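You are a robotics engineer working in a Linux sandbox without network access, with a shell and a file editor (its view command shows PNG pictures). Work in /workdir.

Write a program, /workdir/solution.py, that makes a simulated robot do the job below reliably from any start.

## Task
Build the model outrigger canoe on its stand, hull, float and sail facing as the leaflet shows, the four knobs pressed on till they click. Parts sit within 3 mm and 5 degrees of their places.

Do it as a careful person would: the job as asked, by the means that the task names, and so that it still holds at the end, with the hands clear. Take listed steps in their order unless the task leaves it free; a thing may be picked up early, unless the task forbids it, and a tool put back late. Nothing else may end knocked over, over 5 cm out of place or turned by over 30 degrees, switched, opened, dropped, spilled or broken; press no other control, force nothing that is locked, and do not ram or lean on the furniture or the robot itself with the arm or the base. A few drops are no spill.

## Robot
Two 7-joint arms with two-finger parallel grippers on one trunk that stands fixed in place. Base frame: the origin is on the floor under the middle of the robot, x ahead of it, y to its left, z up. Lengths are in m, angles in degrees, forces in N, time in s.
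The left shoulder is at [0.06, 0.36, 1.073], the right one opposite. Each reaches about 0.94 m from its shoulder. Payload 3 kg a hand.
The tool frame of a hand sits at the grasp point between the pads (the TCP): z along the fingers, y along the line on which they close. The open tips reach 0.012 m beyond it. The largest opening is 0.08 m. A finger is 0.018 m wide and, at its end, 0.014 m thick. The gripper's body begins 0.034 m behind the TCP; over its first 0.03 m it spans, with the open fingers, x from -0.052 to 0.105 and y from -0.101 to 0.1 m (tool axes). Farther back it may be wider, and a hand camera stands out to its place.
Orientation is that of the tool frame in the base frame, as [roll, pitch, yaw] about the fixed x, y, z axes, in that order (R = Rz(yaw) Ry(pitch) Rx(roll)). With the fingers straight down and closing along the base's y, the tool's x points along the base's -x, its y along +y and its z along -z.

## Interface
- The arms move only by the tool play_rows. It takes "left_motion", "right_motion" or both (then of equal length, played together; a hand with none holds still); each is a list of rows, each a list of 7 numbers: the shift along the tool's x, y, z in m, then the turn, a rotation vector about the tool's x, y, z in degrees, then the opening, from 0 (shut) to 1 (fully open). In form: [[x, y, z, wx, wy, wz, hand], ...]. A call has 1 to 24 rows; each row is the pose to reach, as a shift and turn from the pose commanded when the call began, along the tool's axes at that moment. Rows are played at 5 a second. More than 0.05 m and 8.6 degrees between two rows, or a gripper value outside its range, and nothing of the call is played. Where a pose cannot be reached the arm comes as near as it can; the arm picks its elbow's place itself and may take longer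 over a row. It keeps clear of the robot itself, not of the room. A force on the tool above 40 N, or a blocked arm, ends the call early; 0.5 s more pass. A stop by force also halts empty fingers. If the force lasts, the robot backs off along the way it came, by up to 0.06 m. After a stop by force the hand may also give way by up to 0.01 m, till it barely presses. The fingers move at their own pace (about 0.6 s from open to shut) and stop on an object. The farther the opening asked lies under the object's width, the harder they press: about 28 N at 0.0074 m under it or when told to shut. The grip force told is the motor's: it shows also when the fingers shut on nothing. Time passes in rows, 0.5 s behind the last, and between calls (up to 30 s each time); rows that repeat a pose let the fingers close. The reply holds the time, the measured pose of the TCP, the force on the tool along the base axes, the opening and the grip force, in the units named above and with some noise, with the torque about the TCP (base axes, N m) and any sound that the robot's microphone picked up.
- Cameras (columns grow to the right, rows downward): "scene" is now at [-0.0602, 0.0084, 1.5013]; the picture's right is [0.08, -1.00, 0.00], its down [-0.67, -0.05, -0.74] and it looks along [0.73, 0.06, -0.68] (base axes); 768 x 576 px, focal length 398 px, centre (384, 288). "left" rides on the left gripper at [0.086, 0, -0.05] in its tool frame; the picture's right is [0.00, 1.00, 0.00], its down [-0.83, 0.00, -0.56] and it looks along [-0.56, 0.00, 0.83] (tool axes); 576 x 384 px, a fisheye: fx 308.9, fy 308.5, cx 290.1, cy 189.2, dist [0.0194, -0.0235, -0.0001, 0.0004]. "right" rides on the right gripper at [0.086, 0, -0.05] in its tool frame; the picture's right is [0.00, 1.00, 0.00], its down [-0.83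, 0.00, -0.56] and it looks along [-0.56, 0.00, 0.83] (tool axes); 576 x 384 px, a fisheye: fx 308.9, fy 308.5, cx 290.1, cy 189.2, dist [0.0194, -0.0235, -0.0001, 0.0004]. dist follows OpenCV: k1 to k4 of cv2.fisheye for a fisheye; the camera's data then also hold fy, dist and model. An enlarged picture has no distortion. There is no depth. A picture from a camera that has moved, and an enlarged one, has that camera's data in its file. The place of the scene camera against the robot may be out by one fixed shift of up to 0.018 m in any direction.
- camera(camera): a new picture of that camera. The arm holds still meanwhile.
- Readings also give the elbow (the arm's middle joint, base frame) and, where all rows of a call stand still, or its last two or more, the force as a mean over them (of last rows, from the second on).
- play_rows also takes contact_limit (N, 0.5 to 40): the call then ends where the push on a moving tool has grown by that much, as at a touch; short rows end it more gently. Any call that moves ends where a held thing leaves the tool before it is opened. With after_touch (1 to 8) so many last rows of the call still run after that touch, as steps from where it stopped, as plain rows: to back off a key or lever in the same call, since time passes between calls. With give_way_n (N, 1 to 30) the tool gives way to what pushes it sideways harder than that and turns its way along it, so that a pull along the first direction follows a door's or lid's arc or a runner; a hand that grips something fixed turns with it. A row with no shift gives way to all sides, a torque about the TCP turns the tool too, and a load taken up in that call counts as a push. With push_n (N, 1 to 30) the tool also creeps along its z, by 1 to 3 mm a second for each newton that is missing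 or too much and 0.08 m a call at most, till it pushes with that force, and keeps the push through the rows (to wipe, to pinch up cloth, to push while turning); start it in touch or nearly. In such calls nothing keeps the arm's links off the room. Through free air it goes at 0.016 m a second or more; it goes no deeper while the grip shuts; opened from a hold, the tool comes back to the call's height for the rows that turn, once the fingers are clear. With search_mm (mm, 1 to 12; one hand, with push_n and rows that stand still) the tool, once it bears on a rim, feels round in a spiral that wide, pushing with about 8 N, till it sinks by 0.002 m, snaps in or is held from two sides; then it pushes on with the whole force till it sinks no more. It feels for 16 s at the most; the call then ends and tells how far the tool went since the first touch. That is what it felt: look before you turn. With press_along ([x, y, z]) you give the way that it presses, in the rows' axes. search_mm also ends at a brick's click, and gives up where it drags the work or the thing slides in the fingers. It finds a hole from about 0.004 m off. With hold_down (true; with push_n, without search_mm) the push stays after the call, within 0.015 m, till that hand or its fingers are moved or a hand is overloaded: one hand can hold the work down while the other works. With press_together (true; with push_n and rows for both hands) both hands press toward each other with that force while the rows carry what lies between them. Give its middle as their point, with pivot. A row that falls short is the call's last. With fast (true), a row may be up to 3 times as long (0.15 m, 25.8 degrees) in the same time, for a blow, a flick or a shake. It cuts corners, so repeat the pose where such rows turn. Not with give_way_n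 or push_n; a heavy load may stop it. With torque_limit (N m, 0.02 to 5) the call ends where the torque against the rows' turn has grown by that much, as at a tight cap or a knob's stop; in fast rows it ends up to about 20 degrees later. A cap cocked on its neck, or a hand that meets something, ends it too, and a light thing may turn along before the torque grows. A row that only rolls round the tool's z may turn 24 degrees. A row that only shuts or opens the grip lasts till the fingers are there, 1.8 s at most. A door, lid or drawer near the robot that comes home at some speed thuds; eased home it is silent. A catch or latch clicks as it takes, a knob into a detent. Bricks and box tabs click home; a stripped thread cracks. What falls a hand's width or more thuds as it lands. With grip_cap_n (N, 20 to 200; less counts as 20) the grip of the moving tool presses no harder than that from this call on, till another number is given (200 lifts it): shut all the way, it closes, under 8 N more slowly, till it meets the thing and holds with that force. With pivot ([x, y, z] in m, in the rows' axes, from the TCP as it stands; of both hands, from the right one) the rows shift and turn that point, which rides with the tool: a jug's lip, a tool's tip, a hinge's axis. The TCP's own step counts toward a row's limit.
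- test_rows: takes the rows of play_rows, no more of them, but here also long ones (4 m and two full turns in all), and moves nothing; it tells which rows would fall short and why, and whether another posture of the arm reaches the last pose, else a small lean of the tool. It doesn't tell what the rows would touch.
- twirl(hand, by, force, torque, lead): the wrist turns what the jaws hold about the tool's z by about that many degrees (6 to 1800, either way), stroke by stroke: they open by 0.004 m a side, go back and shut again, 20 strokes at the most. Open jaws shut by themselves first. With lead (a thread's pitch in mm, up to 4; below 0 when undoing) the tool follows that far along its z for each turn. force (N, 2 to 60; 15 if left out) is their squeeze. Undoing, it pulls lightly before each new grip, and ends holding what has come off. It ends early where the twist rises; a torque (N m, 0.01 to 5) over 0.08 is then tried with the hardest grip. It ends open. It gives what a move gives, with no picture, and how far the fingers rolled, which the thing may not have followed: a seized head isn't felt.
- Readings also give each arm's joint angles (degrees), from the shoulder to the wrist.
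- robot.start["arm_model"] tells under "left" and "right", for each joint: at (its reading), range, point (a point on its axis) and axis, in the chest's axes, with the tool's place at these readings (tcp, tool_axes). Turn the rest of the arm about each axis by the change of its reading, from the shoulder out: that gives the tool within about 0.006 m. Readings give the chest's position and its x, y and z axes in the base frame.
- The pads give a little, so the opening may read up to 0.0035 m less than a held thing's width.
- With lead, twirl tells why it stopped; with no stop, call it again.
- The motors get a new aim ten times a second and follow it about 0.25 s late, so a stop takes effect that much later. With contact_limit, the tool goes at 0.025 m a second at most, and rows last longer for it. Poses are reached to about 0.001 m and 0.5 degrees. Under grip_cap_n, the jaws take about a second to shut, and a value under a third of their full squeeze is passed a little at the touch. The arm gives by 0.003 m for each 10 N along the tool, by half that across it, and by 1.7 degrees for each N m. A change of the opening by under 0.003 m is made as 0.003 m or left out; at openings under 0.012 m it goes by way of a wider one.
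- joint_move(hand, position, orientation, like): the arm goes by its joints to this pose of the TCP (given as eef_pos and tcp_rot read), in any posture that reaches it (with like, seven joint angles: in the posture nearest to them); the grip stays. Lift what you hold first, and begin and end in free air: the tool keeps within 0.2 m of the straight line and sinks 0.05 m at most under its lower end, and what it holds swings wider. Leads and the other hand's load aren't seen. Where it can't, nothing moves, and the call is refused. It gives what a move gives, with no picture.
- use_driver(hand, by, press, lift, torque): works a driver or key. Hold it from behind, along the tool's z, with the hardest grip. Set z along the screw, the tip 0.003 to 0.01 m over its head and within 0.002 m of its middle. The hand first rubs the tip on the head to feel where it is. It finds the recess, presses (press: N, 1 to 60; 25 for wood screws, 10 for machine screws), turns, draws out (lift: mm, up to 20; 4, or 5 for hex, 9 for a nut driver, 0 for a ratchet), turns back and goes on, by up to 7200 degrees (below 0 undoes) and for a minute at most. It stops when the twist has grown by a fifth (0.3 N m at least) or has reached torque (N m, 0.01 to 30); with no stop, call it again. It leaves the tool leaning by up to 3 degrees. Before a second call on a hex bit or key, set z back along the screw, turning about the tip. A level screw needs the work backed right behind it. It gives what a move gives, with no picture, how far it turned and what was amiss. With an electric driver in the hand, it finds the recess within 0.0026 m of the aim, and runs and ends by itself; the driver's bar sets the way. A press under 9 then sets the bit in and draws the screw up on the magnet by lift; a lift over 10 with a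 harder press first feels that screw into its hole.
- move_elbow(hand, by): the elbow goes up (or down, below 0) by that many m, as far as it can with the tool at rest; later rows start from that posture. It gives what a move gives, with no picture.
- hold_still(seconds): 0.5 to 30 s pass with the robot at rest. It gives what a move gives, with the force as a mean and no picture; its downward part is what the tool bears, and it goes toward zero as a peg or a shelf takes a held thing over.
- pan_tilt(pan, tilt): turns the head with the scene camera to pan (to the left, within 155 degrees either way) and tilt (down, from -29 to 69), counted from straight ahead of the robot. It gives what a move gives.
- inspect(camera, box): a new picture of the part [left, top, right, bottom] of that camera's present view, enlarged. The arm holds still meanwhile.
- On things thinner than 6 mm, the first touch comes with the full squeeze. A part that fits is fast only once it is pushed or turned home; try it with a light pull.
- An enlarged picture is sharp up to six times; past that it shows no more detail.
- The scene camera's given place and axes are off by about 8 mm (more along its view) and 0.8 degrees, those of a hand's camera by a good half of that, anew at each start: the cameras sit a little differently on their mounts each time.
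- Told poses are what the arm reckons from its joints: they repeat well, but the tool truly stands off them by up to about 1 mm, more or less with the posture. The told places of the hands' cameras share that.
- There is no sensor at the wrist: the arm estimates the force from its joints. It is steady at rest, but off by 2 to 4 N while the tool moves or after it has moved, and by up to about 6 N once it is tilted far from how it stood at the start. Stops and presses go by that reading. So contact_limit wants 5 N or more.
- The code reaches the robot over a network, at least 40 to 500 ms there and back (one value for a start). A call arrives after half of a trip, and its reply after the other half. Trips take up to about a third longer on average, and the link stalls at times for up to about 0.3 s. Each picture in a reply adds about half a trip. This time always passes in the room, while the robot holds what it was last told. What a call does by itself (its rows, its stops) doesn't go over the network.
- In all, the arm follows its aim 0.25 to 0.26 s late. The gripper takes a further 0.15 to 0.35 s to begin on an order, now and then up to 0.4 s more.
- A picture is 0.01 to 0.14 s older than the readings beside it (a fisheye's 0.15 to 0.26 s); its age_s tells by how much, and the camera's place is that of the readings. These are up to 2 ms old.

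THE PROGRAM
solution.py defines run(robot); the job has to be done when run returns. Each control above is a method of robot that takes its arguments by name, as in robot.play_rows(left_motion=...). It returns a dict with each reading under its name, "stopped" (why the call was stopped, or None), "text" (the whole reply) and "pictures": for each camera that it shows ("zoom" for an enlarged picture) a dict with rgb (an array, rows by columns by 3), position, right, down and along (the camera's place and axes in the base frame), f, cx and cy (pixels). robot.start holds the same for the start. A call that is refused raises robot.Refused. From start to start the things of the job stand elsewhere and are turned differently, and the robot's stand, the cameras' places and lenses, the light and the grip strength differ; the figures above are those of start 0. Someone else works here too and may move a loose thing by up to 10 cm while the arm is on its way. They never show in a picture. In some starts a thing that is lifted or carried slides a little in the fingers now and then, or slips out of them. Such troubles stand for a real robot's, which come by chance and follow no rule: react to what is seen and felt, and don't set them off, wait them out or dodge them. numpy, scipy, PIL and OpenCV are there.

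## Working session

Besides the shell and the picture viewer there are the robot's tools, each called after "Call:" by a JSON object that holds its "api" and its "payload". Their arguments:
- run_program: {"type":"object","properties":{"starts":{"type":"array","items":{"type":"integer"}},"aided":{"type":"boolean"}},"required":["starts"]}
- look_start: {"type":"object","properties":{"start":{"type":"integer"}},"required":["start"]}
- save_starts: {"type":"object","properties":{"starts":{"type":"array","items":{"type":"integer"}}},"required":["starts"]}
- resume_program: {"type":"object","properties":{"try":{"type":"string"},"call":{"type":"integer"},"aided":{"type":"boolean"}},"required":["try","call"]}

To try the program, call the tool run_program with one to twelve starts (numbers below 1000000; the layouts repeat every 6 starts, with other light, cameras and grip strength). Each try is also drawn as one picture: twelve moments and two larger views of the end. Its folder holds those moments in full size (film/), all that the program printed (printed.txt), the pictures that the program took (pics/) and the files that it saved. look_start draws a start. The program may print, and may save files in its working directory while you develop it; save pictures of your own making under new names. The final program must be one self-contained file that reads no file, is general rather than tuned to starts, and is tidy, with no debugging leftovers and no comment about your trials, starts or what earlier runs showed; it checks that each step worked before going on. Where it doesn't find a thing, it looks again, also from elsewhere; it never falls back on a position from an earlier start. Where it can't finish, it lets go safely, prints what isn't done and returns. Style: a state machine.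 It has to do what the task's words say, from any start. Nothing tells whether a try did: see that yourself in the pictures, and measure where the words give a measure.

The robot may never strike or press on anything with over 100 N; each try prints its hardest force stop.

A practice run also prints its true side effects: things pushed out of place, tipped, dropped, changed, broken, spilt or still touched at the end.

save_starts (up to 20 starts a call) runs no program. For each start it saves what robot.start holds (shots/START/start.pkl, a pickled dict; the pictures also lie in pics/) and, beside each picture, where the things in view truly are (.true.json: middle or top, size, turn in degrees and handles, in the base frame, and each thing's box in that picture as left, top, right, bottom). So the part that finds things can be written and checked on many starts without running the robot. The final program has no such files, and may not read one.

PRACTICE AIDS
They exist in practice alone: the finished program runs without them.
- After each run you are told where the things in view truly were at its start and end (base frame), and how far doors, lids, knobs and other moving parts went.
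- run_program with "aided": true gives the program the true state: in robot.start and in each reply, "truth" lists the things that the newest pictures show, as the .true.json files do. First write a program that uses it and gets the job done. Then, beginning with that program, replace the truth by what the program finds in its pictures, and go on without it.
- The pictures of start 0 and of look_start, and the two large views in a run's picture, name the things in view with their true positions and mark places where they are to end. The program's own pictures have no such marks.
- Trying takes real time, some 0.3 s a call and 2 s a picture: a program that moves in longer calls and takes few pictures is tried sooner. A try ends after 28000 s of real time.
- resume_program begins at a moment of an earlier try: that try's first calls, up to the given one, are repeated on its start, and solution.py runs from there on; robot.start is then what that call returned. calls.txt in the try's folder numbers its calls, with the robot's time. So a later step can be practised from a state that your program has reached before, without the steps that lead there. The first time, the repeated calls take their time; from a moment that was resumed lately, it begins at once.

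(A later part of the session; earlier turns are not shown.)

```bash
cd /workdir && cat src/10_geometry* src/20_shapes* src/30_parts* src/40_fit*
```

```text
import itertools
from contextlib import suppress
from dataclasses import dataclass
from functools import cached_property

import cv2
import numpy as np
from scipy.spatial import ConvexHull, cKDTree
from scipy.spatial.transform import Rotation

MM = 0.001
DEG = np.pi / 180
UP = np.array([0.0, 0.0, 1.0])


# ---------------------------------------------------------------- geometry

def turn(axis, degrees):
    """Rotation matrix about the axis 'x', 'y' or 'z'."""
    return Rotation.from_euler(axis, degrees, degrees=True).as_matrix()


def frame(position=(0, 0, 0), rotation=np.eye(3)):
    pose = np.eye(4)
    pose[:3, :3], pose[:3, 3] = rotation, position
    return pose


def flat(x, y, z, yaw=0.0):
    return frame((x, y, z), turn('z', yaw))


def inverse(pose):
    return frame(-pose[:3, :3].T @ pose[:3, 3], pose[:3, :3].T)


def carry(pose, points):
    return np.asarray(points) @ pose[:3, :3].T + pose[:3, 3]


def carry_each(poses, points):
    return points @ poses[:, :3, :3].transpose(0, 2, 1) + poses[:, None, :3, 3]


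def lowest(poses, points):
    """Per pose: the height of the lowest of the points."""
    return (poses[:, 2, :3] @ points.T).min(1) + poses[:, 2, 3]


def shifted(pose, shift):
    return frame(pose[:3, 3] + shift, pose[:3, :3])


def raised(pose, height):
    return shifted(pose, UP * height)


def rotvec(rotation):
    return Rotation.from_matrix(rotation).as_rotvec()


def nudged(pose, step):
    """The pose shifted by step[:3] and turned about its own origin by step[3:]."""
    return frame(pose[:3, 3] + step[:3], Rotation.from_rotvec(step[3:]).as_matrix() @ pose[:3, :3])


def difference(pose, origin):
    """The step that nudges origin onto pose."""
    return np.r_[pose[:3, 3] - origin[:3, 3], rotvec(pose[:3, :3] @ origin[:3, :3].T)]


def apart(a, b):
    """Distance and angle (degrees) between two poses."""
    step = difference(a, b)
    return np.linalg.norm(step[:3]), np.linalg.norm(step[3:]) / DEG


def between(a, b, share):
    return nudged(a, difference(b, a) * share)


def yaw_of(pose):
    return np.arctan2(pose[1, 0], pose[0, 0]) / DEG


def level(pose, height):
    return flat(*pose[:2, 3], height, yaw_of(pose))


def lean_of(pose):
    return np.arccos(np.clip(pose[2, 2], -1, 1)) / DEG


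def unit(vectors):
    return vectors / (np.linalg.norm(vectors, axis=-1, keepdims=True) + 1e-12)


# ------------------------------------------------------------------ shapes

class Shape:
    """A rigid shape made of lofted solids and rims of holes. It is described in mm."""

    def __init__(self):
        self.blocks, self.quads, self.lines = [], [], []

    def loft(self, rings, colour, convex=True, crease=32, drawn=True):
        rings = np.array(rings, float) * MM
        ahead = np.roll(rings, -1, 1)
        centres = rings.mean(1, keepdims=True)
        sides = unit(np.cross(ahead[1:] - rings[:-1], rings[1:] - ahead[:-1]))
        outward = (rings + ahead) / 2 - centres
        sides *= np.sign(np.sum(sides * (outward[1:] + outward[:-1])))
        caps = []
        for end, inner in ((0, 1), (-1, -2)):
            normal = unit(np.cross(rings[end] - centres[end], ahead[end] - centres[end]).sum(0))
            normal *= np.sign(normal @ (centres[end] - centres[inner])[0])
            caps.append(np.broadcast_to(normal, (1, *rings.shape[1:])))
            self.quads += [(a, b, centres[end, 0], centres[end, 0]) for a, b in zip(rings[end], ahead[end])]
        self.quads += zip(*(c.reshape(-1, 3) for c in (rings[:-1], ahead[:-1], ahead[1:], rings[1:])))
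        faces = np.concatenate([caps[0], sides, caps[1]])
        solid = len(self.blocks)
        if drawn:
            self._add_lines(rings, ahead, faces[:-1], faces[1:], crease, solid)
            self._add_lines(rings[:-1], rings[1:], sides, np.roll(sides, 1, 1), crease, solid)
        pieces = [rings] if convex else [rings[i:i + 2] for i in range(len(rings) - 1)]
        self.blocks += [(piece.reshape(-1, 3), colour, solid) for piece in pieces]
        return solid

    def _add_lines(self, start, end, left, right, crease, solid):
        start, end, left, right = (a.reshape(-1, 3) for a in (start, end, left, right))
        sharp = np.sum(left * right, 1) <= np.cos(crease * DEG)
        self.lines.append(np.c_[start, end, left, right, sharp, np.full(len(start), solid)])

    def prism(self, outline, low, high, colour, **options):
        return self.loft([[(x, y, z) for x, y in outline] for z in (low, high)], colour, **options)

    def box(self, x, y, z, colour, **options):
        return self.prism(rectangle(x, y), *z, colour, **options)

    def bevelled(self, x, y, z, bevel, colour):
        def ring(inset, height):
            (x0, x1), (y0, y1), cut = np.add(x, (inset, -inset)), np.add(y, (inset, -inset)), bevel - 0.6 * inset
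            return at_height([(x0 + cut, y0), (x1 - cut, y0), (x1, y0 + cut), (x1, y1 - cut), (x1 - cut, y1),
                              (x0 + cut, y1), (x0, y1 - cut), (x0, y0 + cut)], height)

        rings = [ring(bevel, z[0]), ring(0, z[0] + bevel), ring(0, z[1] - bevel), ring(bevel, z[1])]
        return self.loft(rings, colour, crease=80)

    def lathe(self, x, y, profile, colour, sides=20, **options):
        return self.loft([[(a, b, z) for a, b in circle(x, y, r, sides)] for z, r in profile], colour, **options)

    def rim(self, ring, normal, solid):
        """The outline of a hole in a flat face."""
        ring = np.array(ring, float) * MM
        normals = np.broadcast_to(np.array(normal, float), ring.shape)
        self._add_lines(ring, np.roll(ring, -1, 0), normals, normals, 0, solid)

    def wire(self, start, end):
        """A bare edge that shows from every side."""
        self._add_lines(np.array(start) * MM, np.array(end) * MM, UP, -UP, 0, -2)

    def finish(self):
        pieces = []
        for line in itertools.chain(*self.lines):
            ends = np.linspace(line[0:3], line[3:6], 2 + int(np.linalg.norm(line[3:6] - line[0:3]) / (50 * MM)))
            pieces += [np.r_[start, end, line[6:]] for start, end in zip(ends, ends[1:])]
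        self.lines = np.reshape(pieces, (-1, 14))
        self.corners = np.concatenate([block[0] for block in self.blocks])
        self.low, self.high = self.corners.min(0), self.corners.max(0)
        self.middle = (self.low + self.high) / 2
        self.radius = np.linalg.norm(self.corners - self.middle, axis=1).max()
        self.planes = [np.unique(ConvexHull(block[0]).equations.round(5), axis=0) for block in self.blocks]
        return self

    @cached_property
    def cloud(self):
        """Points all over the surface, a few mm apart."""
        pitch, points = max(3 * MM, self.radius / 35), []
        for a, b, c, d in self.quads:
            u = np.linspace(0, 1, 2 + int(np.linalg.norm(b - a) / pitch))[:, None, None]
            v = np.linspace(0, 1, 2 + int(np.linalg.norm(d - a) / pitch))[None, :, None]
            points.append(((a + u * (b - a)) * (1 - v) + (d + u * (c - d)) * v).reshape(-1, 3))
        points = np.concatenate(points)
        return points[np.unique(np.round(points / (0.6 * pitch)), axis=0, return_index=True)[1]]

    @cached_property
    def paint(self):
        """Points spread through the shape, by colour; the main colour comes first."""
        random, groups = np.random.default_rng(0), {}
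        for (corners, colour, _), planes in zip(self.blocks, self.planes):
            points = random.uniform(corners.min(0), corners.max(0), (3000, 3))
            points = points[np.all(points @ planes[:, :3].T + planes[:, 3] < 0, 1)]
            groups.setdefault(colour, []).append((points, np.full(len(points), ConvexHull(corners).area / len(points))))
        paint = []
        for colour, parts in groups.items():
            points, area = (np.concatenate(part) for part in zip(*parts))
            share = 0.15 if paint else 1.15 - 0.15 * len(groups)
            paint.append((colour, random.choice(points, int(110 * share), p=area / area.sum())))
        return paint

    @cached_property
    def extremes(self):
        """The corners on which the shape can rest."""
        return self.corners[ConvexHull(self.corners).vertices]

    def hides(self, eye, points, solids):
        """Which points lie behind this shape. A point isn't hidden by the solid that it belongs to."""
        rays = points - eye
        reach = 1 - 0.3 * MM / np.linalg.norm(rays, axis=1)
        hidden = np.zeros(len(points), bool)
        for (corners, _, solid), planes in zip(self.blocks, self.planes):
            centre = corners.mean(0) - eye
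            size = np.linalg.norm(corners - eye - centre, axis=1).max()
            near = np.linalg.norm(np.cross(unit(rays), centre), axis=1) < size
            index = np.flatnonzero(near & ~hidden & (solids != solid))
            rate = rays[index] @ planes[:, :3].T
            rate[np.abs(rate) < 1e-12] = 1e-12
            crossing = -(planes[:, :3] @ eye + planes[:, 3] + 0.03 * MM) / rate
            enter = np.where(rate < 0, crossing, 0).max(1, initial=0)
            leave = np.where(rate > 0, crossing, 1).min(1, initial=1)
            hidden[index] = enter < np.minimum(leave, reach[index])
        return hidden


def rectangle(x, y):
    return [(x[0], y[0]), (x[1], y[0]), (x[1], y[1]), (x[0], y[1])]


def circle(x, y, radius, sides=20):
    angles = np.arange(sides) * 2 * np.pi / sides
    return list(zip(x + radius * np.cos(angles), y + radius * np.sin(angles)))


def at_height(outline, z):
    return [(x, y, z) for x, y in outline]


def span(size, middle=0.0):
    return middle - size / 2, middle + size / 2


# ------------------------------------------------- the kit and the gripper (mm)

DECK, PIN_X, PEG_X, SEAT_X, STEP_X = 46, 58, 122, 85, 24
PLATE, KEEL, CRADLE, HULL_Y, FLOAT_Y = 16, 16, 17, 45.4, -50.5


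def stand_shape():
    shape = Shape()
    shape.loft([at_height(rectangle(span(260 - bevel), span(160 - bevel)), z)
                for z, bevel in ((0, 0), (PLATE - 1.5, 0), (PLATE, 3.2))], 'grey', crease=50)
    for y, inner, outer in ((45.8, (103.2, 24.1), (112, 34.5)), (-50.2, (83, 21.7), (92, 32.7))):
        cradle = shape.box(span(outer[0]), span(outer[1], y), (PLATE, 21.8), 'grey')
        shape.rim(at_height(rectangle(span(inner[0]), span(inner[1], y)), 21.8), UP, cradle)
    return shape.finish()


def add_pin(shape, x):
    shape.lathe(x, 0, [(DECK, 3.05), (62, 3.05), (64, 1.75)], 'tan', crease=50)


def hull_shape():
    shape, deck = Shape(), 45.5
    stations = [(100, 24.2, 7), (125, 22, 9.6), (145, 17.45, 13.6), (165, 11.6, 21.9), (185, 4.2, 35.4)]
    stations = [(-x, width, bottom) for x, width, bottom in stations[::-1]] + stations
    angles = np.linspace(0, np.pi, 13)
    section = list(zip(np.sign(np.cos(angles)) * np.abs(np.cos(angles)) ** 0.62, np.abs(np.sin(angles)) ** 0.62))
    body = shape.loft([[(x, width * a, deck - (deck - bottom) * b) for a, b in section]
                       for x, width, bottom in stations], 'brown', crease=45)
    for x in ((-94.5, -75.7), (75.7, 94.5), (-50.5, 8), (40, 50.5)):
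        shape.rim(at_height(rectangle(x, span(31.8)), deck), UP, body)
    shape.rim(at_height(rectangle(span(10.8, STEP_X), span(10.8)), deck), UP, body)
    shape.box((8, 40), span(31.8), (40, deck - 0.2), 'red', drawn=False)
    shape.box(span(99.7), span(21.4), (0, KEEL), 'brown')
    for side in (-1, 1):
        shape.box(span(20, side * 122.2), span(8), (deck, 56.4), 'tan')
        add_pin(shape, side * PIN_X)
    return shape.finish()


def float_shape():
    shape = Shape()
    stations = [(-125.3, 3.4, 21.8), (-109.2, 7.9, 20.3), (-89.2, 11.3, 19), (-70, 12.1, 18.9), (70, 12.1, 18.9),
                (88.7, 11.4, 20.8), (107.9, 8.1, 27.8), (125.3, 3.5, 38.6)]
    rings = np.array([[(x, y, z + rise) for y, rise in circle(0, 0, radius, 12)] for x, radius, z in stations])
    body = shape.loft(rings, 'tan', convex=False, crease=50)
    shape.blocks[-2:] = [(corners, 'red', solid) for corners, _, solid in shape.blocks[-2:]]
    shape.rim(rings[5], unit(rings[5] + np.roll(rings[5], -1, 0) - 2 * rings[5].mean(0)), body)
    shape.box(span(79.8), span(19.4), (0, KEEL), 'tan')
    for side in (-1, 1):
        post = circle(side * PIN_X, 0, 6)
        shape.loft([[(x, y, 31 - y * y / 22) for x, y in post], at_height(post, DECK)], 'tan')
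        add_pin(shape, side * PIN_X)
    return shape.finish()


def cover_shape():
    shape = Shape()
    side = [(-48, 20.9), (-36, 20.55), (-15, 18), (10, 12.35), (34.2, 5)]
    plate = shape.prism(side + [(x, -y) for x, y in side[::-1]], 0, 11.4, 'yellow')
    slot = rectangle(span(21.2, -26), span(9))
    shape.rim(at_height(slot, 11.4), UP, plate)
    mirrored = [(x, -y) for x, y in side]
    walls = [side[:3] + slot[2:], mirrored[:3] + slot[:2], [side[0], mirrored[0], slot[0], slot[3]],
             side[2:] + mirrored[2:]]
    shape.blocks = [(np.array(at_height(wall, 0) + at_height(wall, 11.4)) * MM, 'yellow', plate) for wall in walls]
    prow = [((13.1, 11.4), (33.9, 1.9)), ((28.5, 21.5), (44.85, 20)), ((35.65, 40.8), (48.3, 39.7)),
            ((42.7, 46.1), (42.8, 46))]
    shape.loft([[(a[0], -3.9, a[1]), (b[0], -3.9, b[1]), (b[0], 3.9, b[1]), (a[0], 3.9, a[1])] for a, b in prow],
               'yellow', convex=False)
    return shape.finish()


def seat_shape():
    shape = Shape()
    plate = shape.bevelled(span(22.3), span(47.8), (10.6, 18.3), 0.6, 'teal')
    shape.rim(at_height(rectangle(span(21.7), span(47.2)), 18), UP, plate)
    shape.bevelled(span(18), span(30.5), (0, 11.2), 0.6, 'teal')
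    return shape.finish()


def boom_shape():
    shape = Shape()
    bar = shape.box(span(145.1), span(13.9), (0.1, 9.7), 'brown')
    for x in (-47.9, 47.9):
        shape.rim(at_height(circle(x, 0, 3.75), 9.7), UP, bar)
        shape.rim(at_height(circle(x, 0, 3.75), 0.1), -UP, bar)
    return shape.finish()


def knob_shape():
    shape = Shape()
    body = shape.lathe(0, 0, [(0, 8), (11.7, 8), (14.85, 5.1)], 'red')
    shape.rim(at_height(circle(0, 0, 3.2), 0), -UP, body)
    return shape.finish()


def holder_shape():
    shape = Shape()
    shape.box(span(69.6), span(69.6), (0, 6.4), 'brown')
    block = shape.box(span(50), span(50), (6.4, 32), 'brown')
    shape.rim(at_height(rectangle(span(11.1), span(11.1)), 32), UP, block)
    return shape.finish()


def mast(top, crease):
    shape = Shape()
    shape.bevelled(span(9.9), span(9.9), (0, 25), 0.6, 'tan')
    shape.lathe(0, 0, [(25, 5.95)] + top, 'tan', sides=16, crease=crease)
    return shape


def sail_shape():
    shape = mast([(222.7, 6), (223.7, 5)], 50)
    ribs = [(-5.8, 62, 193.3), (-35.5, 73, 168.9), (-53.1, 82, 162.3), (-65.8, 93, 157), (-94.2, 121, 168),
            (-117.5, 163, 198.5), (-123.5, 200.5, 203.2)]
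    shape.loft([[(x, -1, low), (x, 1, low), (x, 1, high), (x, -1, high)] for x, low, high in ribs], 'tan', convex=False)
    return shape.finish()


def leaflet_shape():
    shape = Shape()
    shape.loft([[(x, -96, 0), (x, 96, 0), (x, 38, 265)] for x in (-210, 210)], 'grey')
< truncated lines 364-400 >
DIRECTIONS = 12

# A colour is a curve of (log red/green, log green/blue, width), counted from the tint of the table top.
COLOURS = dict(table=[(-0.16, -0.22, 0.06), (0.01, 0.01, 0.05)],
               grey=[(0.11, 0.07, 0.05), (0.25, 0.25, 0.08)],
               brown=[(0.22, 0.12, 0.06), (0.45, 0.3, 0.1), (0.65, 0.55, 0.14), (0.9, 1.1, 0.22)],
               tan=[(0.22, 0.28, 0.06), (0.4, 0.66, 0.09)],
               yellow=[(0.27, 0.55, 0.08), (0.36, 1.0, 0.11), (0.4, 2.5, 0.2)],
               red=[(0.4, 0.05, 0.06), (1.0, 0.17, 0.14), (2.0, 0.4, 0.3)],
               teal=[(-0.22, 0.1, 0.1), (-0.7, 0.03, 0.2), (-2.0, 0.05, 0.3)])
ALIKE = dict(tan=('tan', 'brown', 'yellow'), brown=('brown', 'tan', 'red'), yellow=('yellow', 'tan'), red=('red',),
             teal=('teal',))


class View:
    """An undistorted picture and the pose of its camera (x right, y down, z along)."""

    def __init__(self, picture, pose, covers=(), balance=0j):
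        self.rgb, self.f, self.pose, self.covers = picture['rgb'], picture['f'], pose, list(covers)
        self.balance = balance
        self.centre = np.array([picture['cx'], picture['cy']]) - 0.5
        self.size = np.array(self.rgb.shape[1::-1])
        soft = np.sqrt(cv2.GaussianBlur(self.rgb.astype(np.float32), (0, 0), 0.9) + 4)
        self.features = soft @ np.array([[0.5, 1.2, 0.6], [0.5, -1.2, 0.6], [0.5, 0, -1.2]], np.float32)
        self._gradients = [cv2.Sobel(self.features, cv2.CV_32F, *axis) / 8 for axis in ((1, 0), (0, 1))]
        self.grain = 0.03 + 3 * np.median(np.linalg.norm(self._gradients[0][::4, ::4], axis=2))
        self._edges = {}

    def project(self, points):
        local = (points - self.pose[:3, 3]) @ self.pose[:3, :3]
        return self.centre + self.f * local[..., :2] / np.maximum(local[..., 2:], 1e-3)

    def scale(self, point):
        """Pixels per metre at this point."""
        return self.f / max((point - self.pose[:3, 3]) @ self.pose[:3, 2], 0.03)

    def onto_height(self, pixels, z):
        local = (np.atleast_2d(pixels) - self.centre) / self.f
        rays = np.c_[local, np.ones(len(local))] @ self.pose[:3, :3].T
        return self.pose[:3, 3] + rays * (z - self.pose[2, 3]) / np.minimum(rays[:, 2:], -1e-3)

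    def inside(self, pixels, margin=3):
        return np.all((pixels > margin) & (pixels < self.size - 1 - margin), -1)

    def at(self, pixels):
        """Row and column of the nearest pixels."""
        whole = np.clip(np.rint(pixels), 0, self.size - 1).astype(np.intp)
        return whole[..., 1], whole[..., 0]

    def hidden(self, points, scene, owner=None, solids=None):
        """Which points lie behind one of the (shape, pose) pairs; solids belong to the pair owner."""
        eye, none = self.pose[:3, 3], np.full(len(points), -1)
        hidden = np.zeros(len(points), bool)
        rays = unit(points - eye)
        for pair in scene + self.covers:
            shape, back = pair[0], inverse(pair[1])
            off_ray = np.linalg.norm(np.cross(rays, carry(pair[1], shape.middle) - eye), axis=1)
            index = np.flatnonzero((off_ray < shape.radius) & ~hidden)
            if len(index):
                own = solids if pair is owner else none
                hidden[index] = shape.hides(carry(back, eye), carry(back, points[index]), own[index])
        return hidden

    def silhouette(self, scene, colours=COLOURS):
        mask = np.zeros(self.rgb.shape[:2], np.uint8)
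        for shape, pose in scene:
            for corners in (corners for corners, colour, _ in shape.blocks if colour in colours):
                pixels = np.clip(self.project(carry(pose, corners)), -1e4, 1e4)
                cv2.fillConvexPoly(mask, cv2.convexHull(np.rint(pixels).astype(np.int32)), 1)
        return mask

    def tints(self):
        """Each pixel's tint as a complex number; a red that is burnt out counts a little more."""
        red, green, blue = np.log(cv2.GaussianBlur(self.rgb.astype(np.float32), (0, 0), 0.7) + 6).transpose(2, 0, 1)
        burnt = np.clip((red - np.log(235)) * 1.5, 0, 1) * np.clip((green - blue) * 4, 0, 1)
        return (red - green + burnt) + 1j * (green - blue)

    def tint_at(self, points):
        """The middle tint of those points that the view shows."""
        pixels = self.project(points)
        tints = self.tints()[self.at(pixels[self.inside(pixels)])]
        return np.median(tints.real) + 1j * np.median(tints.imag)

    @cached_property
    def colours(self):
        """A mask for each colour."""
        tints, masks = self.tints() - np.complex64(self.balance), {}
        for name, curve in COLOURS.items():
            masks[name] = np.zeros(tints.shape, bool)
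            for (x0, y0, width0), (x1, y1, width1) in zip(curve, curve[1:]):
                start, way = complex(x0, y0), complex(x1 - x0, y1 - y0)
                share = np.clip(((tints - start) / way).real, 0, 1)
                masks[name] |= np.abs(tints - start - share * way) < width0 + share * (width1 - width0)
        return masks

    def edges(self, blur):
        """Per direction across an edge: how near each pixel is to such an edge (0 to 1)."""
        if 0 not in self._edges:
            gx, gy = self._gradients
            xx, xy, yy = (np.einsum('ijk,ijk->ij', a, b) for a, b in ((gx, gx), (gx, gy), (gy, gy)))
            power, across = xx + yy, np.arctan2(2 * xy, xx - yy) / 2
            grid = np.indices(power.shape, np.float32)[::-1].transpose(1, 2, 0)
            step = np.dstack([np.cos(across), np.sin(across)])
            sides = [cv2.remap(power, grid + side * step, None, cv2.INTER_LINEAR) for side in (-1, 1)]
            clear = (power >= np.maximum(*sides)) * power / (power + np.float32(2 * self.grain) ** 2)
            self._edges[0] = [clear * np.cos(across - np.float32(i * np.pi / DIRECTIONS)) ** 16
                              for i in range(DIRECTIONS)]
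        if blur not in self._edges:
            self._edges[blur] = np.stack([np.tanh(cv2.GaussianBlur(layer, (0, 0), blur) * np.float32(3 * blur))
                                          for layer in self._edges[0]])
        return self._edges[blur]


class Outline:
    """Points on those edges of one shape that a view shows."""

    def __init__(self, view, shape, pose, scene, spacing=5):
        self.view, self.pose = view, pose
        lines = shape.lines
        eye = carry(inverse(pose), view.pose[:3, 3])
        toward = unit(eye - (lines[:, 0:3] + lines[:, 3:6]) / 2)
        left, right = (np.sum(lines[:, i:i + 3] * toward, 1) for i in (6, 9))
        shown = (left * right < 0) | ((lines[:, 12] > 0) & (np.maximum(left, right) > 0.1))
        ends = view.project(carry(pose, lines[:, :6].reshape(-1, 2, 3)))
        length = np.linalg.norm(ends[:, 1] - ends[:, 0], axis=1)
        counts = np.where(shown & (length > 0.7) & (length < 6000), np.maximum(1, length // spacing), 0).astype(int)
        line = np.repeat(np.arange(len(lines)), counts)
        share = (np.arange(len(line)) - np.repeat(np.cumsum(counts) - counts, counts) + 0.5) / counts[line]
        local = lines[line, 0:3] + share[:, None] * (lines[line, 3:6] - lines[line, 0:3])
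        points = carry(pose, local)
        keep = view.inside(view.project(points))
        own = (shape, pose)
        keep[keep] = ~view.hidden(points[keep], scene + [own], own, lines[line[keep], 13])
        self.line, self.share, self.local, self.points = line[keep], share[keep], local[keep], points[keep]
        self.weight = np.minimum(1, length / np.maximum(counts, 1) / spacing)[self.line]
        self.pixels = view.project(self.points)
        self.along = unit(ends[self.line, 1] - ends[self.line, 0])
        self.normal = self.along[:, ::-1] * [1, -1]

    def __len__(self):
        return len(self.line)

    def scores(self, pixels, blur):
        """How well each set of pixels, taken for these points, lies on edges of the right direction."""
        angle = np.arctan2(self.normal[:, 1], self.normal[:, 0])
        direction = np.rint(angle / np.pi * DIRECTIONS).astype(int) % DIRECTIONS
        return self.view.edges(blur)[(direction, *self.view.at(pixels))] @ self.weight / (self.weight.sum() + 1e-9)

    def peaks(self, reach):
        """Per point and step across its edge: the offset of a contrast peak there, and how clear it is."""
        steps = np.arange(-reach - 2, reach + 2.25, 0.5)
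        across = self.pixels[:, None] + steps[None, :, None] * self.normal[:, None]
        profile = 0
        for slide in (-2, 0, 2):
            grid = (across + slide * (self.along * self.weight[:, None])[:, None]).astype(np.float32)
            profile = profile + cv2.remap(self.view.features, grid, None, cv2.INTER_LINEAR,
                                          borderMode=cv2.BORDER_REPLICATE)
        contrast = np.linalg.norm(profile[:, 4:] - profile[:, :-4], axis=2) / 6
        before, here, after = contrast[:, :-2], contrast[:, 1:-1], contrast[:, 2:]
        peak = (here > before) & (here >= after)
        fine = 0.25 * (after - before) / np.maximum(2 * here - before - after, 1e-6)
        return steps[3:-3] + np.clip(fine, -0.25, 0.25), peak * here ** 2 / (here ** 2 + self.view.grain ** 2)

    def slopes(self):
        """How a nudge of the pose moves each point across its edge, in pixels."""
        view = self.view
        local = (self.points - view.pose[:3, 3]) @ view.pose[:3, :3]
        depth = local[:, 2:]
        by_shift = np.c_[self.normal, -np.sum(self.normal * local[:, :2], 1, keepdims=True) / depth]
        by_shift = (view.f * by_shift / depth) @ view.pose[:3, :3].T
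        return np.c_[by_shift, np.cross(self.points - self.pose[:3, 3], by_shift)]


@dataclass
class Fit:
    """Quality is the share of the outline that lies on edges; proof is that share of the points that fix the pose."""
    pose: np.ndarray
    quality: float = 0.0
    proof: float = 0.0
    points: float = 0.0
    colour: float = 0.0
    surprise: float = 0.0

    @property
    def merit(self):
        return 0.6 * self.quality + 0.4 * self.proof + 0.3 * self.colour - 0.005 * self.surprise


def spread_of(mm, degrees, axes=np.eye(3), lever=np.zeros(3)):
    """Covariance of a nudge, from deviations along and about the axes; the turn's centre lies at -lever."""
    mix = np.kron(np.eye(2), axes)
    mix[:3, 3:] = np.cross(axes.T, lever).T
    return mix @ np.diag(np.r_[np.ones(3) * mm * MM, np.ones(3) * degrees * DEG] ** 2) @ mix.T


def sift(view, shape, pose, spread, scene, count=3):
    """The few most promising poses within the spread, by ever finer random trials."""
    outline = Outline(view, shape, pose, scene, 4)
    if len(outline) > 250:
        outline = Outline(view, shape, pose, scene, len(outline) / 50)
    if len(outline) < 6:
        return [pose]
    random, root = np.random.default_rng(0), np.linalg.cholesky(spread + 1e-14 * np.eye(6))
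    stride = np.percentile(np.linalg.norm(outline.slopes() @ root, axis=1), 80)
    arms, kept = outline.points - pose[:3, 3], np.zeros((1, 6))
    for share, trials in ((1.2, 4000), (0.3, 250), (0.1, 120)):
        draws = (kept[:, None] + share * random.normal(size=(len(kept), trials, 6))).reshape(-1, 6)
        draws = np.r_[kept, draws]
        steps = draws @ root.T
        turned = arms @ Rotation.from_rotvec(steps[:, 3:]).as_matrix().transpose(0, 2, 1)
        blur = float(np.clip(2 ** np.rint(np.log2(share * stride / 5 + 1e-3)), 1, 8))
        scores = outline.scores(view.project(turned + (pose[:3, 3] + steps[:, :3])[:, None]), blur)
        scores = scores - 0.002 * np.sum(draws ** 2, 1)
        moves, best = steps @ outline.slopes().T, []
        while len(best) < (8 if share > 0.1 else count) and scores.max() > -1:
            best.append(scores.argmax())
            scores[np.abs(moves - moves[best[-1]]).mean(1) < 1.5 * blur] = -1
        kept = draws[best]
    return [nudged(pose, step) for step in kept @ root.T]


def refine(sightings, pose, expected, spread, scene):
    """Least squares on the edges that (view, shape) pairs show of one pose, which is expected within the spread."""
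    known = np.linalg.inv(spread)
    for widths in ((3.0, 2.5, 2.0, 1.6), (1.6, 1.3, 1.0, 1.0)):
        outlines = [Outline(view, shape, pose, scene) for view, shape in sightings]
        outlines = [outline for outline in outlines if len(outline)]
        if sum(map(len, outlines)) < 6:
            return Fit(expected)
        offsets, clear = (np.concatenate(part) for part in zip(*(outline.peaks(9) for outline in outlines)))
        slopes = np.concatenate([outline.slopes() for outline in outlines])
        weight = np.concatenate([outline.weight for outline in outlines])
        company = np.concatenate([np.bincount(outline.line)[outline.line] for outline in outlines])
        rounding = 0.12 * MM * np.linalg.norm(slopes[:, :3], axis=1)
        noise = 0.5 + (company + 3) * rounding ** 2
        off, step = difference(pose, expected), np.zeros(6)
        for width in widths:
            misses = (offsets - (slopes @ step)[:, None]) / np.hypot(width, 1.5 * rounding)[:, None]
            pull = clear * np.exp(-0.5 * misses ** 2)
            total = pull.sum(1)
            trust = weight * total / (total + 0.15) / noise
            target = np.sum(pull * offsets, 1) / (total + 1e-9)
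            step = np.linalg.solve(slopes.T @ (slopes * trust[:, None]) + known, slopes.T @ (trust * target) - known @ off)
        pose = nudged(pose, step)
    weighted = slopes * (weight / noise)[:, None]
    leverage = np.sum(slopes @ np.linalg.inv(slopes.T @ weighted + known) * weighted, 1)
    off, match = difference(pose, expected), pull.max(1)
    return Fit(pose, match @ weight / weight.sum(), match @ leverage / leverage.sum(), weight.sum(), 0, off @ known @ off)


def locate(view, shape, expected, spread, scene):
    """The best fit of a shape that is expected at a pose, within the spread."""
    fits = [refine([(view, shape)], pose, expected, spread, scene)
            for pose in [expected] + sift(view, shape, expected, spread, scene)]
    for fit in fits:
        fit.colour = colour_match(view, shape, fit.pose, scene)
    return max(fits, key=lambda fit: fit.merit)


def colour_votes(view, colour, blind):
    """Per pixel: for (1) or against (below 0) a thing of this colour; a pixel that is blind has no say."""
    votes = np.where(view.colours[colour], 1, np.where(view.colours['table'], -1, -0.3)).astype(np.float32)
    votes[blind] = votes[[0, -1]] = votes[:, [0, -1]] = 0
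    return votes


def colour_match(view, shape, pose, scene):
    """The mean vote on those parts of the shape that are in sight; less where few of them are."""
    votes = []
    for colour, points in shape.paint:
        points = carry(pose, points)
        pixels = view.project(points)
        seen = view.inside(pixels) & ~view.hidden(points, scene)
        votes += list(colour_votes(view, colour, [])[view.at(pixels[seen])])
    return float(np.sum(votes)) / max(len(votes), 35)
```

```bash
cd /workdir && sed -n 118,160p src/30_parts.py; cat src/50_arms.py
```

```text
def leaflet_shape():
    shape = Shape()
    shape.loft([[(x, -96, 0), (x, 96, 0), (x, 38, 265)] for x in (-210, 210)], 'grey')
    shape.box(span(420), (-112, -100), (0, 0.2), 'table', drawn=False)
    return shape.finish()


SHAPES = dict(stand=stand_shape(), hull=hull_shape(), float=float_shape(), cover=cover_shape(), seat=seat_shape(),
              boom=boom_shape(), knob=knob_shape(), holder=holder_shape(), sail=sail_shape(), leaflet=leaflet_shape(),
              foot=mast([(55, 5.95)], 100).finish())


CAMERA_MOUNT = frame((0.086, 0, -0.0486), turn('y', -34.3) @ turn('z', 90))
FINGER_EDGES = [((6.22, 1.5, 12.39), (7.6, 12, 11.57)), ((8.96, 1, -4.71), (9, 8.5, -4.85)),
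                ((-8.96, 1, -4.71), (-9, 7.5, -4.85)), ((9.16, 9.51, 7.95), (9.52, 9.44, -6.1)),
                ((9.44, 14.28, 8.01), (9.63, 14.35, -6.09)), ((9.73, 16.67, -7.13), (11.12, 25.06, -21.78)),
                ((-8.7, 9.09, -7.32), (-9.46, 15.53, -18.63))]


def finger_edges(width):
    """The straight edges of the fingers that the hand's own camera sees, in the tool frame."""
    shape = Shape()
    shape.box(span(40), span(200), (-100, -60), 'grey', drawn=False)
    for side, ends in itertools.product((-1, 1), FINGER_EDGES):
        shape.wire(*((x, side * (y + width / MM / 2), z) for x, y, z in ends))
    return shape.finish()


def gripper_cover(width):
    """What the gripper hides from its own camera, with a small margin."""
    shape, gap = Shape(), width / MM / 2
    for side in (-1, 1):
        for sections in (((11.5, 9.5, -0.5, 15), (-5, 10, -0.5, 16)), ((-5, 10.5, 7, 17), (-36, 14, 12, 36))):
            shape.loft([at_height(rectangle((-x, x), (side * (gap + near), side * (gap + far))), z)
                        for z, x, near, far in sections], 'grey', drawn=False)
    shape.box(span(45), span(204), (-100, -34), 'grey', drawn=False)
    return shape.finish()


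# ---------------------------------------------------------------- the arms

FINGERS_DOWN = np.diag([-1.0, 1.0, -1.0])
FULL_OPENING = 0.08
BALL = 0.068


class Trouble(Exception):
    """Something didn't go as planned; the state machine decides what follows."""


class Bumped(Trouble):
    pass


class Dropped(Trouble):
    pass


class Lost(Trouble):
    pass


def tool_pose(position, yaw=0.0, tilt=0.0):
    """Fingers down. At yaw 0 the camera is on the robot's side and looks ahead; a tilt lifts the camera."""
    return frame(position, turn('z', yaw) @ FINGERS_DOWN @ turn('y', tilt))


def heading(poses):
    """The turn of a tool about the vertical, in radians."""
    upright = poses[..., :3, :3] @ FINGERS_DOWN
    return np.arctan2(upright[..., 1, 0] - upright[..., 0, 1], upright[..., 0, 0] + upright[..., 1, 1])


class Arm:
    """Kinematics of one arm, for many postures at once."""

    def __init__(self, start, side):
        model, chest = start['arm_model'][side], frame(start['chest position'], np.array(start['chest axes']).T)
        self.home, self.limits = np.radians(model['at']), np.radians(model['range'])
        self.limits[3, 0] = max(self.limits[3, 0], 28 * DEG)
        self.points, self.axes = carry(chest, model['point']), unit(np.array(model['axis']) @ chest[:3, :3].T)
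        self.tool = chest @ frame(model['tcp'], Rotation.from_matrix(np.array(model['tool_axes']).T).as_matrix())

    def forward(self, joints):
        """Tool poses, and a point on each joint's axis with its direction."""
        poses, points, axes = np.tile(np.eye(4), (len(joints), 1, 1)), [], []
        for point, axis, angles in zip(self.points, self.axes, (joints - self.home).T):
            points.append(poses[:, :3, :3] @ point + poses[:, :3, 3])
            axes.append(poses[:, :3, :3] @ axis)
            poses[:, :3, :3] = poses[:, :3, :3] @ Rotation.from_rotvec(np.outer(angles, axis)).as_matrix()
            poses[:, :3, 3] = points[-1] - poses[:, :3, :3] @ point
        return poses @ self.tool, np.stack(points, 1), np.stack(axes, 1)

    def bearing(self, poses):
        reach = poses[..., :2, 3] - self.points[0, :2]
        return np.arctan2(reach[..., 1], reach[..., 0])

    def twist(self, poses):
        """The turn of the tool against the arm's plane, within the range of the last joint."""
        offset = heading(self.tool) - self.bearing(self.tool)
        middle = offset + np.sign(self.axes[6, 2]) * (self.limits[6].mean() - self.home[6])
        return middle + (heading(poses) - self.bearing(poses) - middle + np.pi) % (2 * np.pi) - np.pi

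    def solve(self, poses):
        """Joint angles with the elbow up, and whether they reach the poses with room to spare."""
        joints = np.tile([0, 0.3, 0, 1.7, 0, self.home[5], 0.0], (len(poses), 1))
        joints[:, 0] = self.bearing(poses) * np.sign(self.axes[0, 2])
        joints[:, 6] = self.home[6] + np.sign(self.axes[6, 2]) * (self.twist(poses) - self.twist(self.tool))
        for _ in range(25):
            reached, points, axes = self.forward(joints)
            error = np.c_[poses[:, :3, 3] - reached[:, :3, 3],
                          0.3 * rotvec(poses[:, :3, :3] @ reached[:, :3, :3].transpose(0, 2, 1))]
            slopes = np.concatenate([np.cross(axes, reached[:, None, :3, 3] - points), 0.3 * axes], 2)
            slopes[:, 2] = 0
            step = slopes @ np.linalg.solve(slopes.transpose(0, 2, 1) @ slopes + 1e-4 * np.eye(6), error[..., None])
            step = step[..., 0] / np.maximum(1, np.abs(step).max(1) / 0.4)
            joints = np.clip(joints + step, self.limits[:, 0] + 4 * DEG, self.limits[:, 1] - 4 * DEG)
        return joints, np.linalg.norm(error, axis=1) < 0.3 * MM

    def balls(self, joints):
        """Centres of balls that stand for the forearm and the wrist."""
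        tools, points, axes = self.forward(joints)
        elbow, wrist = points[:, 3], points[:, 5]
        balls = [elbow + share * (wrist - elbow) for share in (0.2, 0.4, 0.6, 0.8)]
        balls += [wrist + side * 0.06 * axes[:, 5] for side in (-1, 0, 1)]
        return np.stack(balls + [tools[:, :3, 3] - back * tools[:, :3, 2] for back in (0.16, 0.23)], 1)

    def line(self, start, end, stride=0.03):
        """Poses on the straight way to the end, turning the way round that the wrist allows."""
        yaws = [self.twist(pose) + self.bearing(pose) for pose in (start, end)]
        leans = [frame(pose[:3, 3], turn('z', -yaw / DEG) @ pose[:3, :3]) for pose, yaw in zip((start, end), yaws)]
        distance, angle = apart(*leans)
        count = int(max(distance / stride, (angle + abs(yaws[1] - yaws[0]) / DEG) / 7.5)) + 1
        poses = []
        for share in np.arange(1, count + 1) / count:
            lean = between(*leans, share)
            poses.append(frame(lean[:3, 3], turn('z', np.interp(share, (0, 1), yaws) / DEG) @ lean[:3, :3]))
        return poses


class Hand:
    """One arm with its gripper and camera."""

    def __init__(self, robot, side, readings):
        self.robot, self.side, self.readings = robot, side, readings
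        self.arm, self.mount, self.trust = Arm(robot.start, side), CAMERA_MOUNT, 0.4
        self.lens, self.balance = robot.start['pictures'][side], 0j
        self.opening, self.load = min(self.width, FULL_OPENING), None

    @property
    def pose(self):
        rotation = Rotation.from_euler('xyz', self.readings[self.side + '_tcp_rot'], degrees=True)
        return frame(self.readings[self.side + '_eef_pos'], rotation.as_matrix())

    @property
    def width(self):
        return self.readings[self.side + '_grip_width']

    @property
    def joints(self):
        return np.radians(self.readings[self.side + '_joint angles'])

    @property
    def force(self):
        return np.array(self.readings[self.side + '_ft_force'])

    def call(self, name, **arguments):
        try:
            reply = getattr(self.robot, name)(**arguments)
        except self.robot.Refused as refusal:
            raise Trouble(f'{name} was refused: {refusal}')
        self.readings.update(reply)
        if self.load:
            self.load.thing.pose = self.pose @ self.load.in_tool
            if self.load.is_gone(self.width):
                raise Dropped(f'the {self.load.thing.kind} left the {self.side} hand')
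        return reply

    def play(self, poses, **options):
        """One call of rows through the poses; it returns the reply."""
        back = inverse(self.pose)
        rows = [[*map(float, difference(back @ pose, np.eye(4)) * [1, 1, 1, 1 / DEG, 1 / DEG, 1 / DEG]),
                 float(self.opening / FULL_OPENING)] for pose in poses]
        return self.call('play_rows', **{self.side + '_motion': rows}, **options)

    def move(self, *waypoints, stride=0.03, roomy=False):
        """Go through the waypoints in free air."""
        poses = [self.pose]
        for waypoint in waypoints:
            if not np.allclose(waypoint, poses[-1]):
                poses += self.arm.line(poses[-1], waypoint, stride)
        count = int(min(0.25 / stride, 20))
        for first in range(1, len(poses), count):
            rows = poses[first:first + count]
            lead_in = self.arm.line(self.pose, rows[0], stride + 2 * MM)[:-1][:2]
            stopped = self.play(lead_in + rows)['stopped']
            if stopped or apart(self.pose, rows[-1])[0] > 0.012:
                raise Bumped(f'the {self.side} arm was stopped: {stopped or "it fell short"}')
            if roomy and abs(self.joints[2]) > 15 * DEG:
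                self.straighten()

    def straighten(self):
        """Long moves let the elbow stray sideways, toward the wall; this puts it back on top."""
        joints, reached = self.arm.solve(self.pose[None])
        if reached[0]:
            self.call('joint_move', hand=self.side, position=list(self.readings[self.side + '_eef_pos']),
                      orientation=list(self.readings[self.side + '_tcp_rot']), like=np.degrees(joints[0]).tolist())

    def sink(self, drop):
        """Go straight down by small rows; it returns by how much the tool falls short."""
        target = raised(self.pose, -drop)
        if self.play(self.arm.line(self.pose, target, 2 * MM))['stopped']:
            raise Bumped(f'the {self.side} hand met something hard')
        return self.pose[2, 3] - target[2, 3]

    def touch_down(self, drop):
        """Go straight down, but no farther than to a touch."""
        self.play(self.arm.line(self.pose, raised(self.pose, -drop), 2 * MM), contact_limit=8)

    def hop(self, shift):
        """Shift by a little hop, for the arm is most exact at the end of a move straight down."""
        target = shifted(self.pose, shift)
        self.play([raised(target, rise * MM) for rise in (4, 6, 6, 4, 2, 0)])

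    def press(self, limit):
        """Press down by steps till a click is heard or the force has reached the limit, then ease off.

        The arm bows outward under load, so each step also steers the fingertips back over the spot.
        """
        spot, rest, pushed, clicked = self.pose[:2, 3], self.force[2], np.zeros(3), False
        while not clicked and self.force[2] - min(rest, 0) < limit and pushed[2] > -0.035:
            step = np.r_[0.8 * (spot - self.pose[:2, 3]), -2 * MM]
            reply = self.play([shifted(self.pose, step)])
            pushed += step
            clicked = any(sound in reply['text'] for sound in ('snap', 'click'))
            if reply['stopped']:
                return clicked
        self.play([shifted(self.pose, -pushed * share) for share in (0.2, 0.4, 0.6, 0.8, 1)])
        return clicked

    def grip(self, opening):
        self.opening = float(np.clip(opening, 0, FULL_OPENING))
        self.play([self.pose] * 2)

    def look(self, points, margin=0.08, detail=3):
        """An enlarged picture of the hand's camera that takes in the points, with at most so many pixels a mm."""
        self.call('hold_still', seconds=0.5)
        local = carry(inverse(self.pose @ self.mount), points)
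        slopes = np.clip(local[:, :2] / np.maximum(local[:, 2:], 0.01), (-1.0, -1.3), (1.0, 0.75))
        middle = np.clip((slopes.min(0) + slopes.max(0)) / 2, -0.6, 0.6)
        half = max(np.abs(slopes - middle).max() + margin, 0.16)
        ends = middle + [[-half, 0], [half, 0]]
        radius = np.linalg.norm(ends, axis=1, keepdims=True) + 1e-9
        (left, v0), (right, v1) = self.lens['f'] * ends * np.arctan(radius) / radius + (self.lens['cx'], self.lens['cy'])
        rows, columns = self.lens['rgb'].shape[:2]
        row = np.clip((v0 + v1) / 2, 10, rows - 10)
        box = [max(left, 0), row - 10, min(right, columns), row + 10]
        picture = self.call('inspect', camera=self.side, box=[int(round(edge)) for edge in box])['pictures']['zoom']
        shrink = min(1, detail / MM * max(np.median(local[:, 2]), 0.08) / picture['f'])
        size = np.rint(np.array(picture['rgb'].shape[1::-1]) * shrink).astype(int)
        picture = dict({key: picture[key] * size[0] / picture['rgb'].shape[1] for key in ('f', 'cx', 'cy')},
                       rgb=cv2.resize(picture['rgb'], tuple(size), interpolation=cv2.INTER_AREA))
        return View(picture, self.pose @ self.mount, [(gripper_cover(self.width), self.pose)], self.balance)

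    def calibrate(self):
        """Find how the camera sits on its mount, from the edges of the fingers at two openings."""
        sightings, spread = [], spread_of(4, 0.35, lever=-CAMERA_MOUNT[:3, 3])
        for opening in (FULL_OPENING, 0.02):
            self.grip(opening)
            shape = finger_edges(self.width)
            view = self.look(carry(self.pose, shape.lines[:, :3]), margin=0.15, detail=20)
            view.pose, view.covers = CAMERA_MOUNT, []
            sightings.append((view, shape))
        fits = [refine(sightings, locate(*sighting, np.eye(4), spread, []).pose, np.eye(4), spread, [])
                for sighting in sightings]
        fit = max(fits, key=lambda fit: fit.quality)
        if fit.quality > self.trust:
            self.mount, self.trust = inverse(fit.pose) @ CAMERA_MOUNT, fit.quality
```

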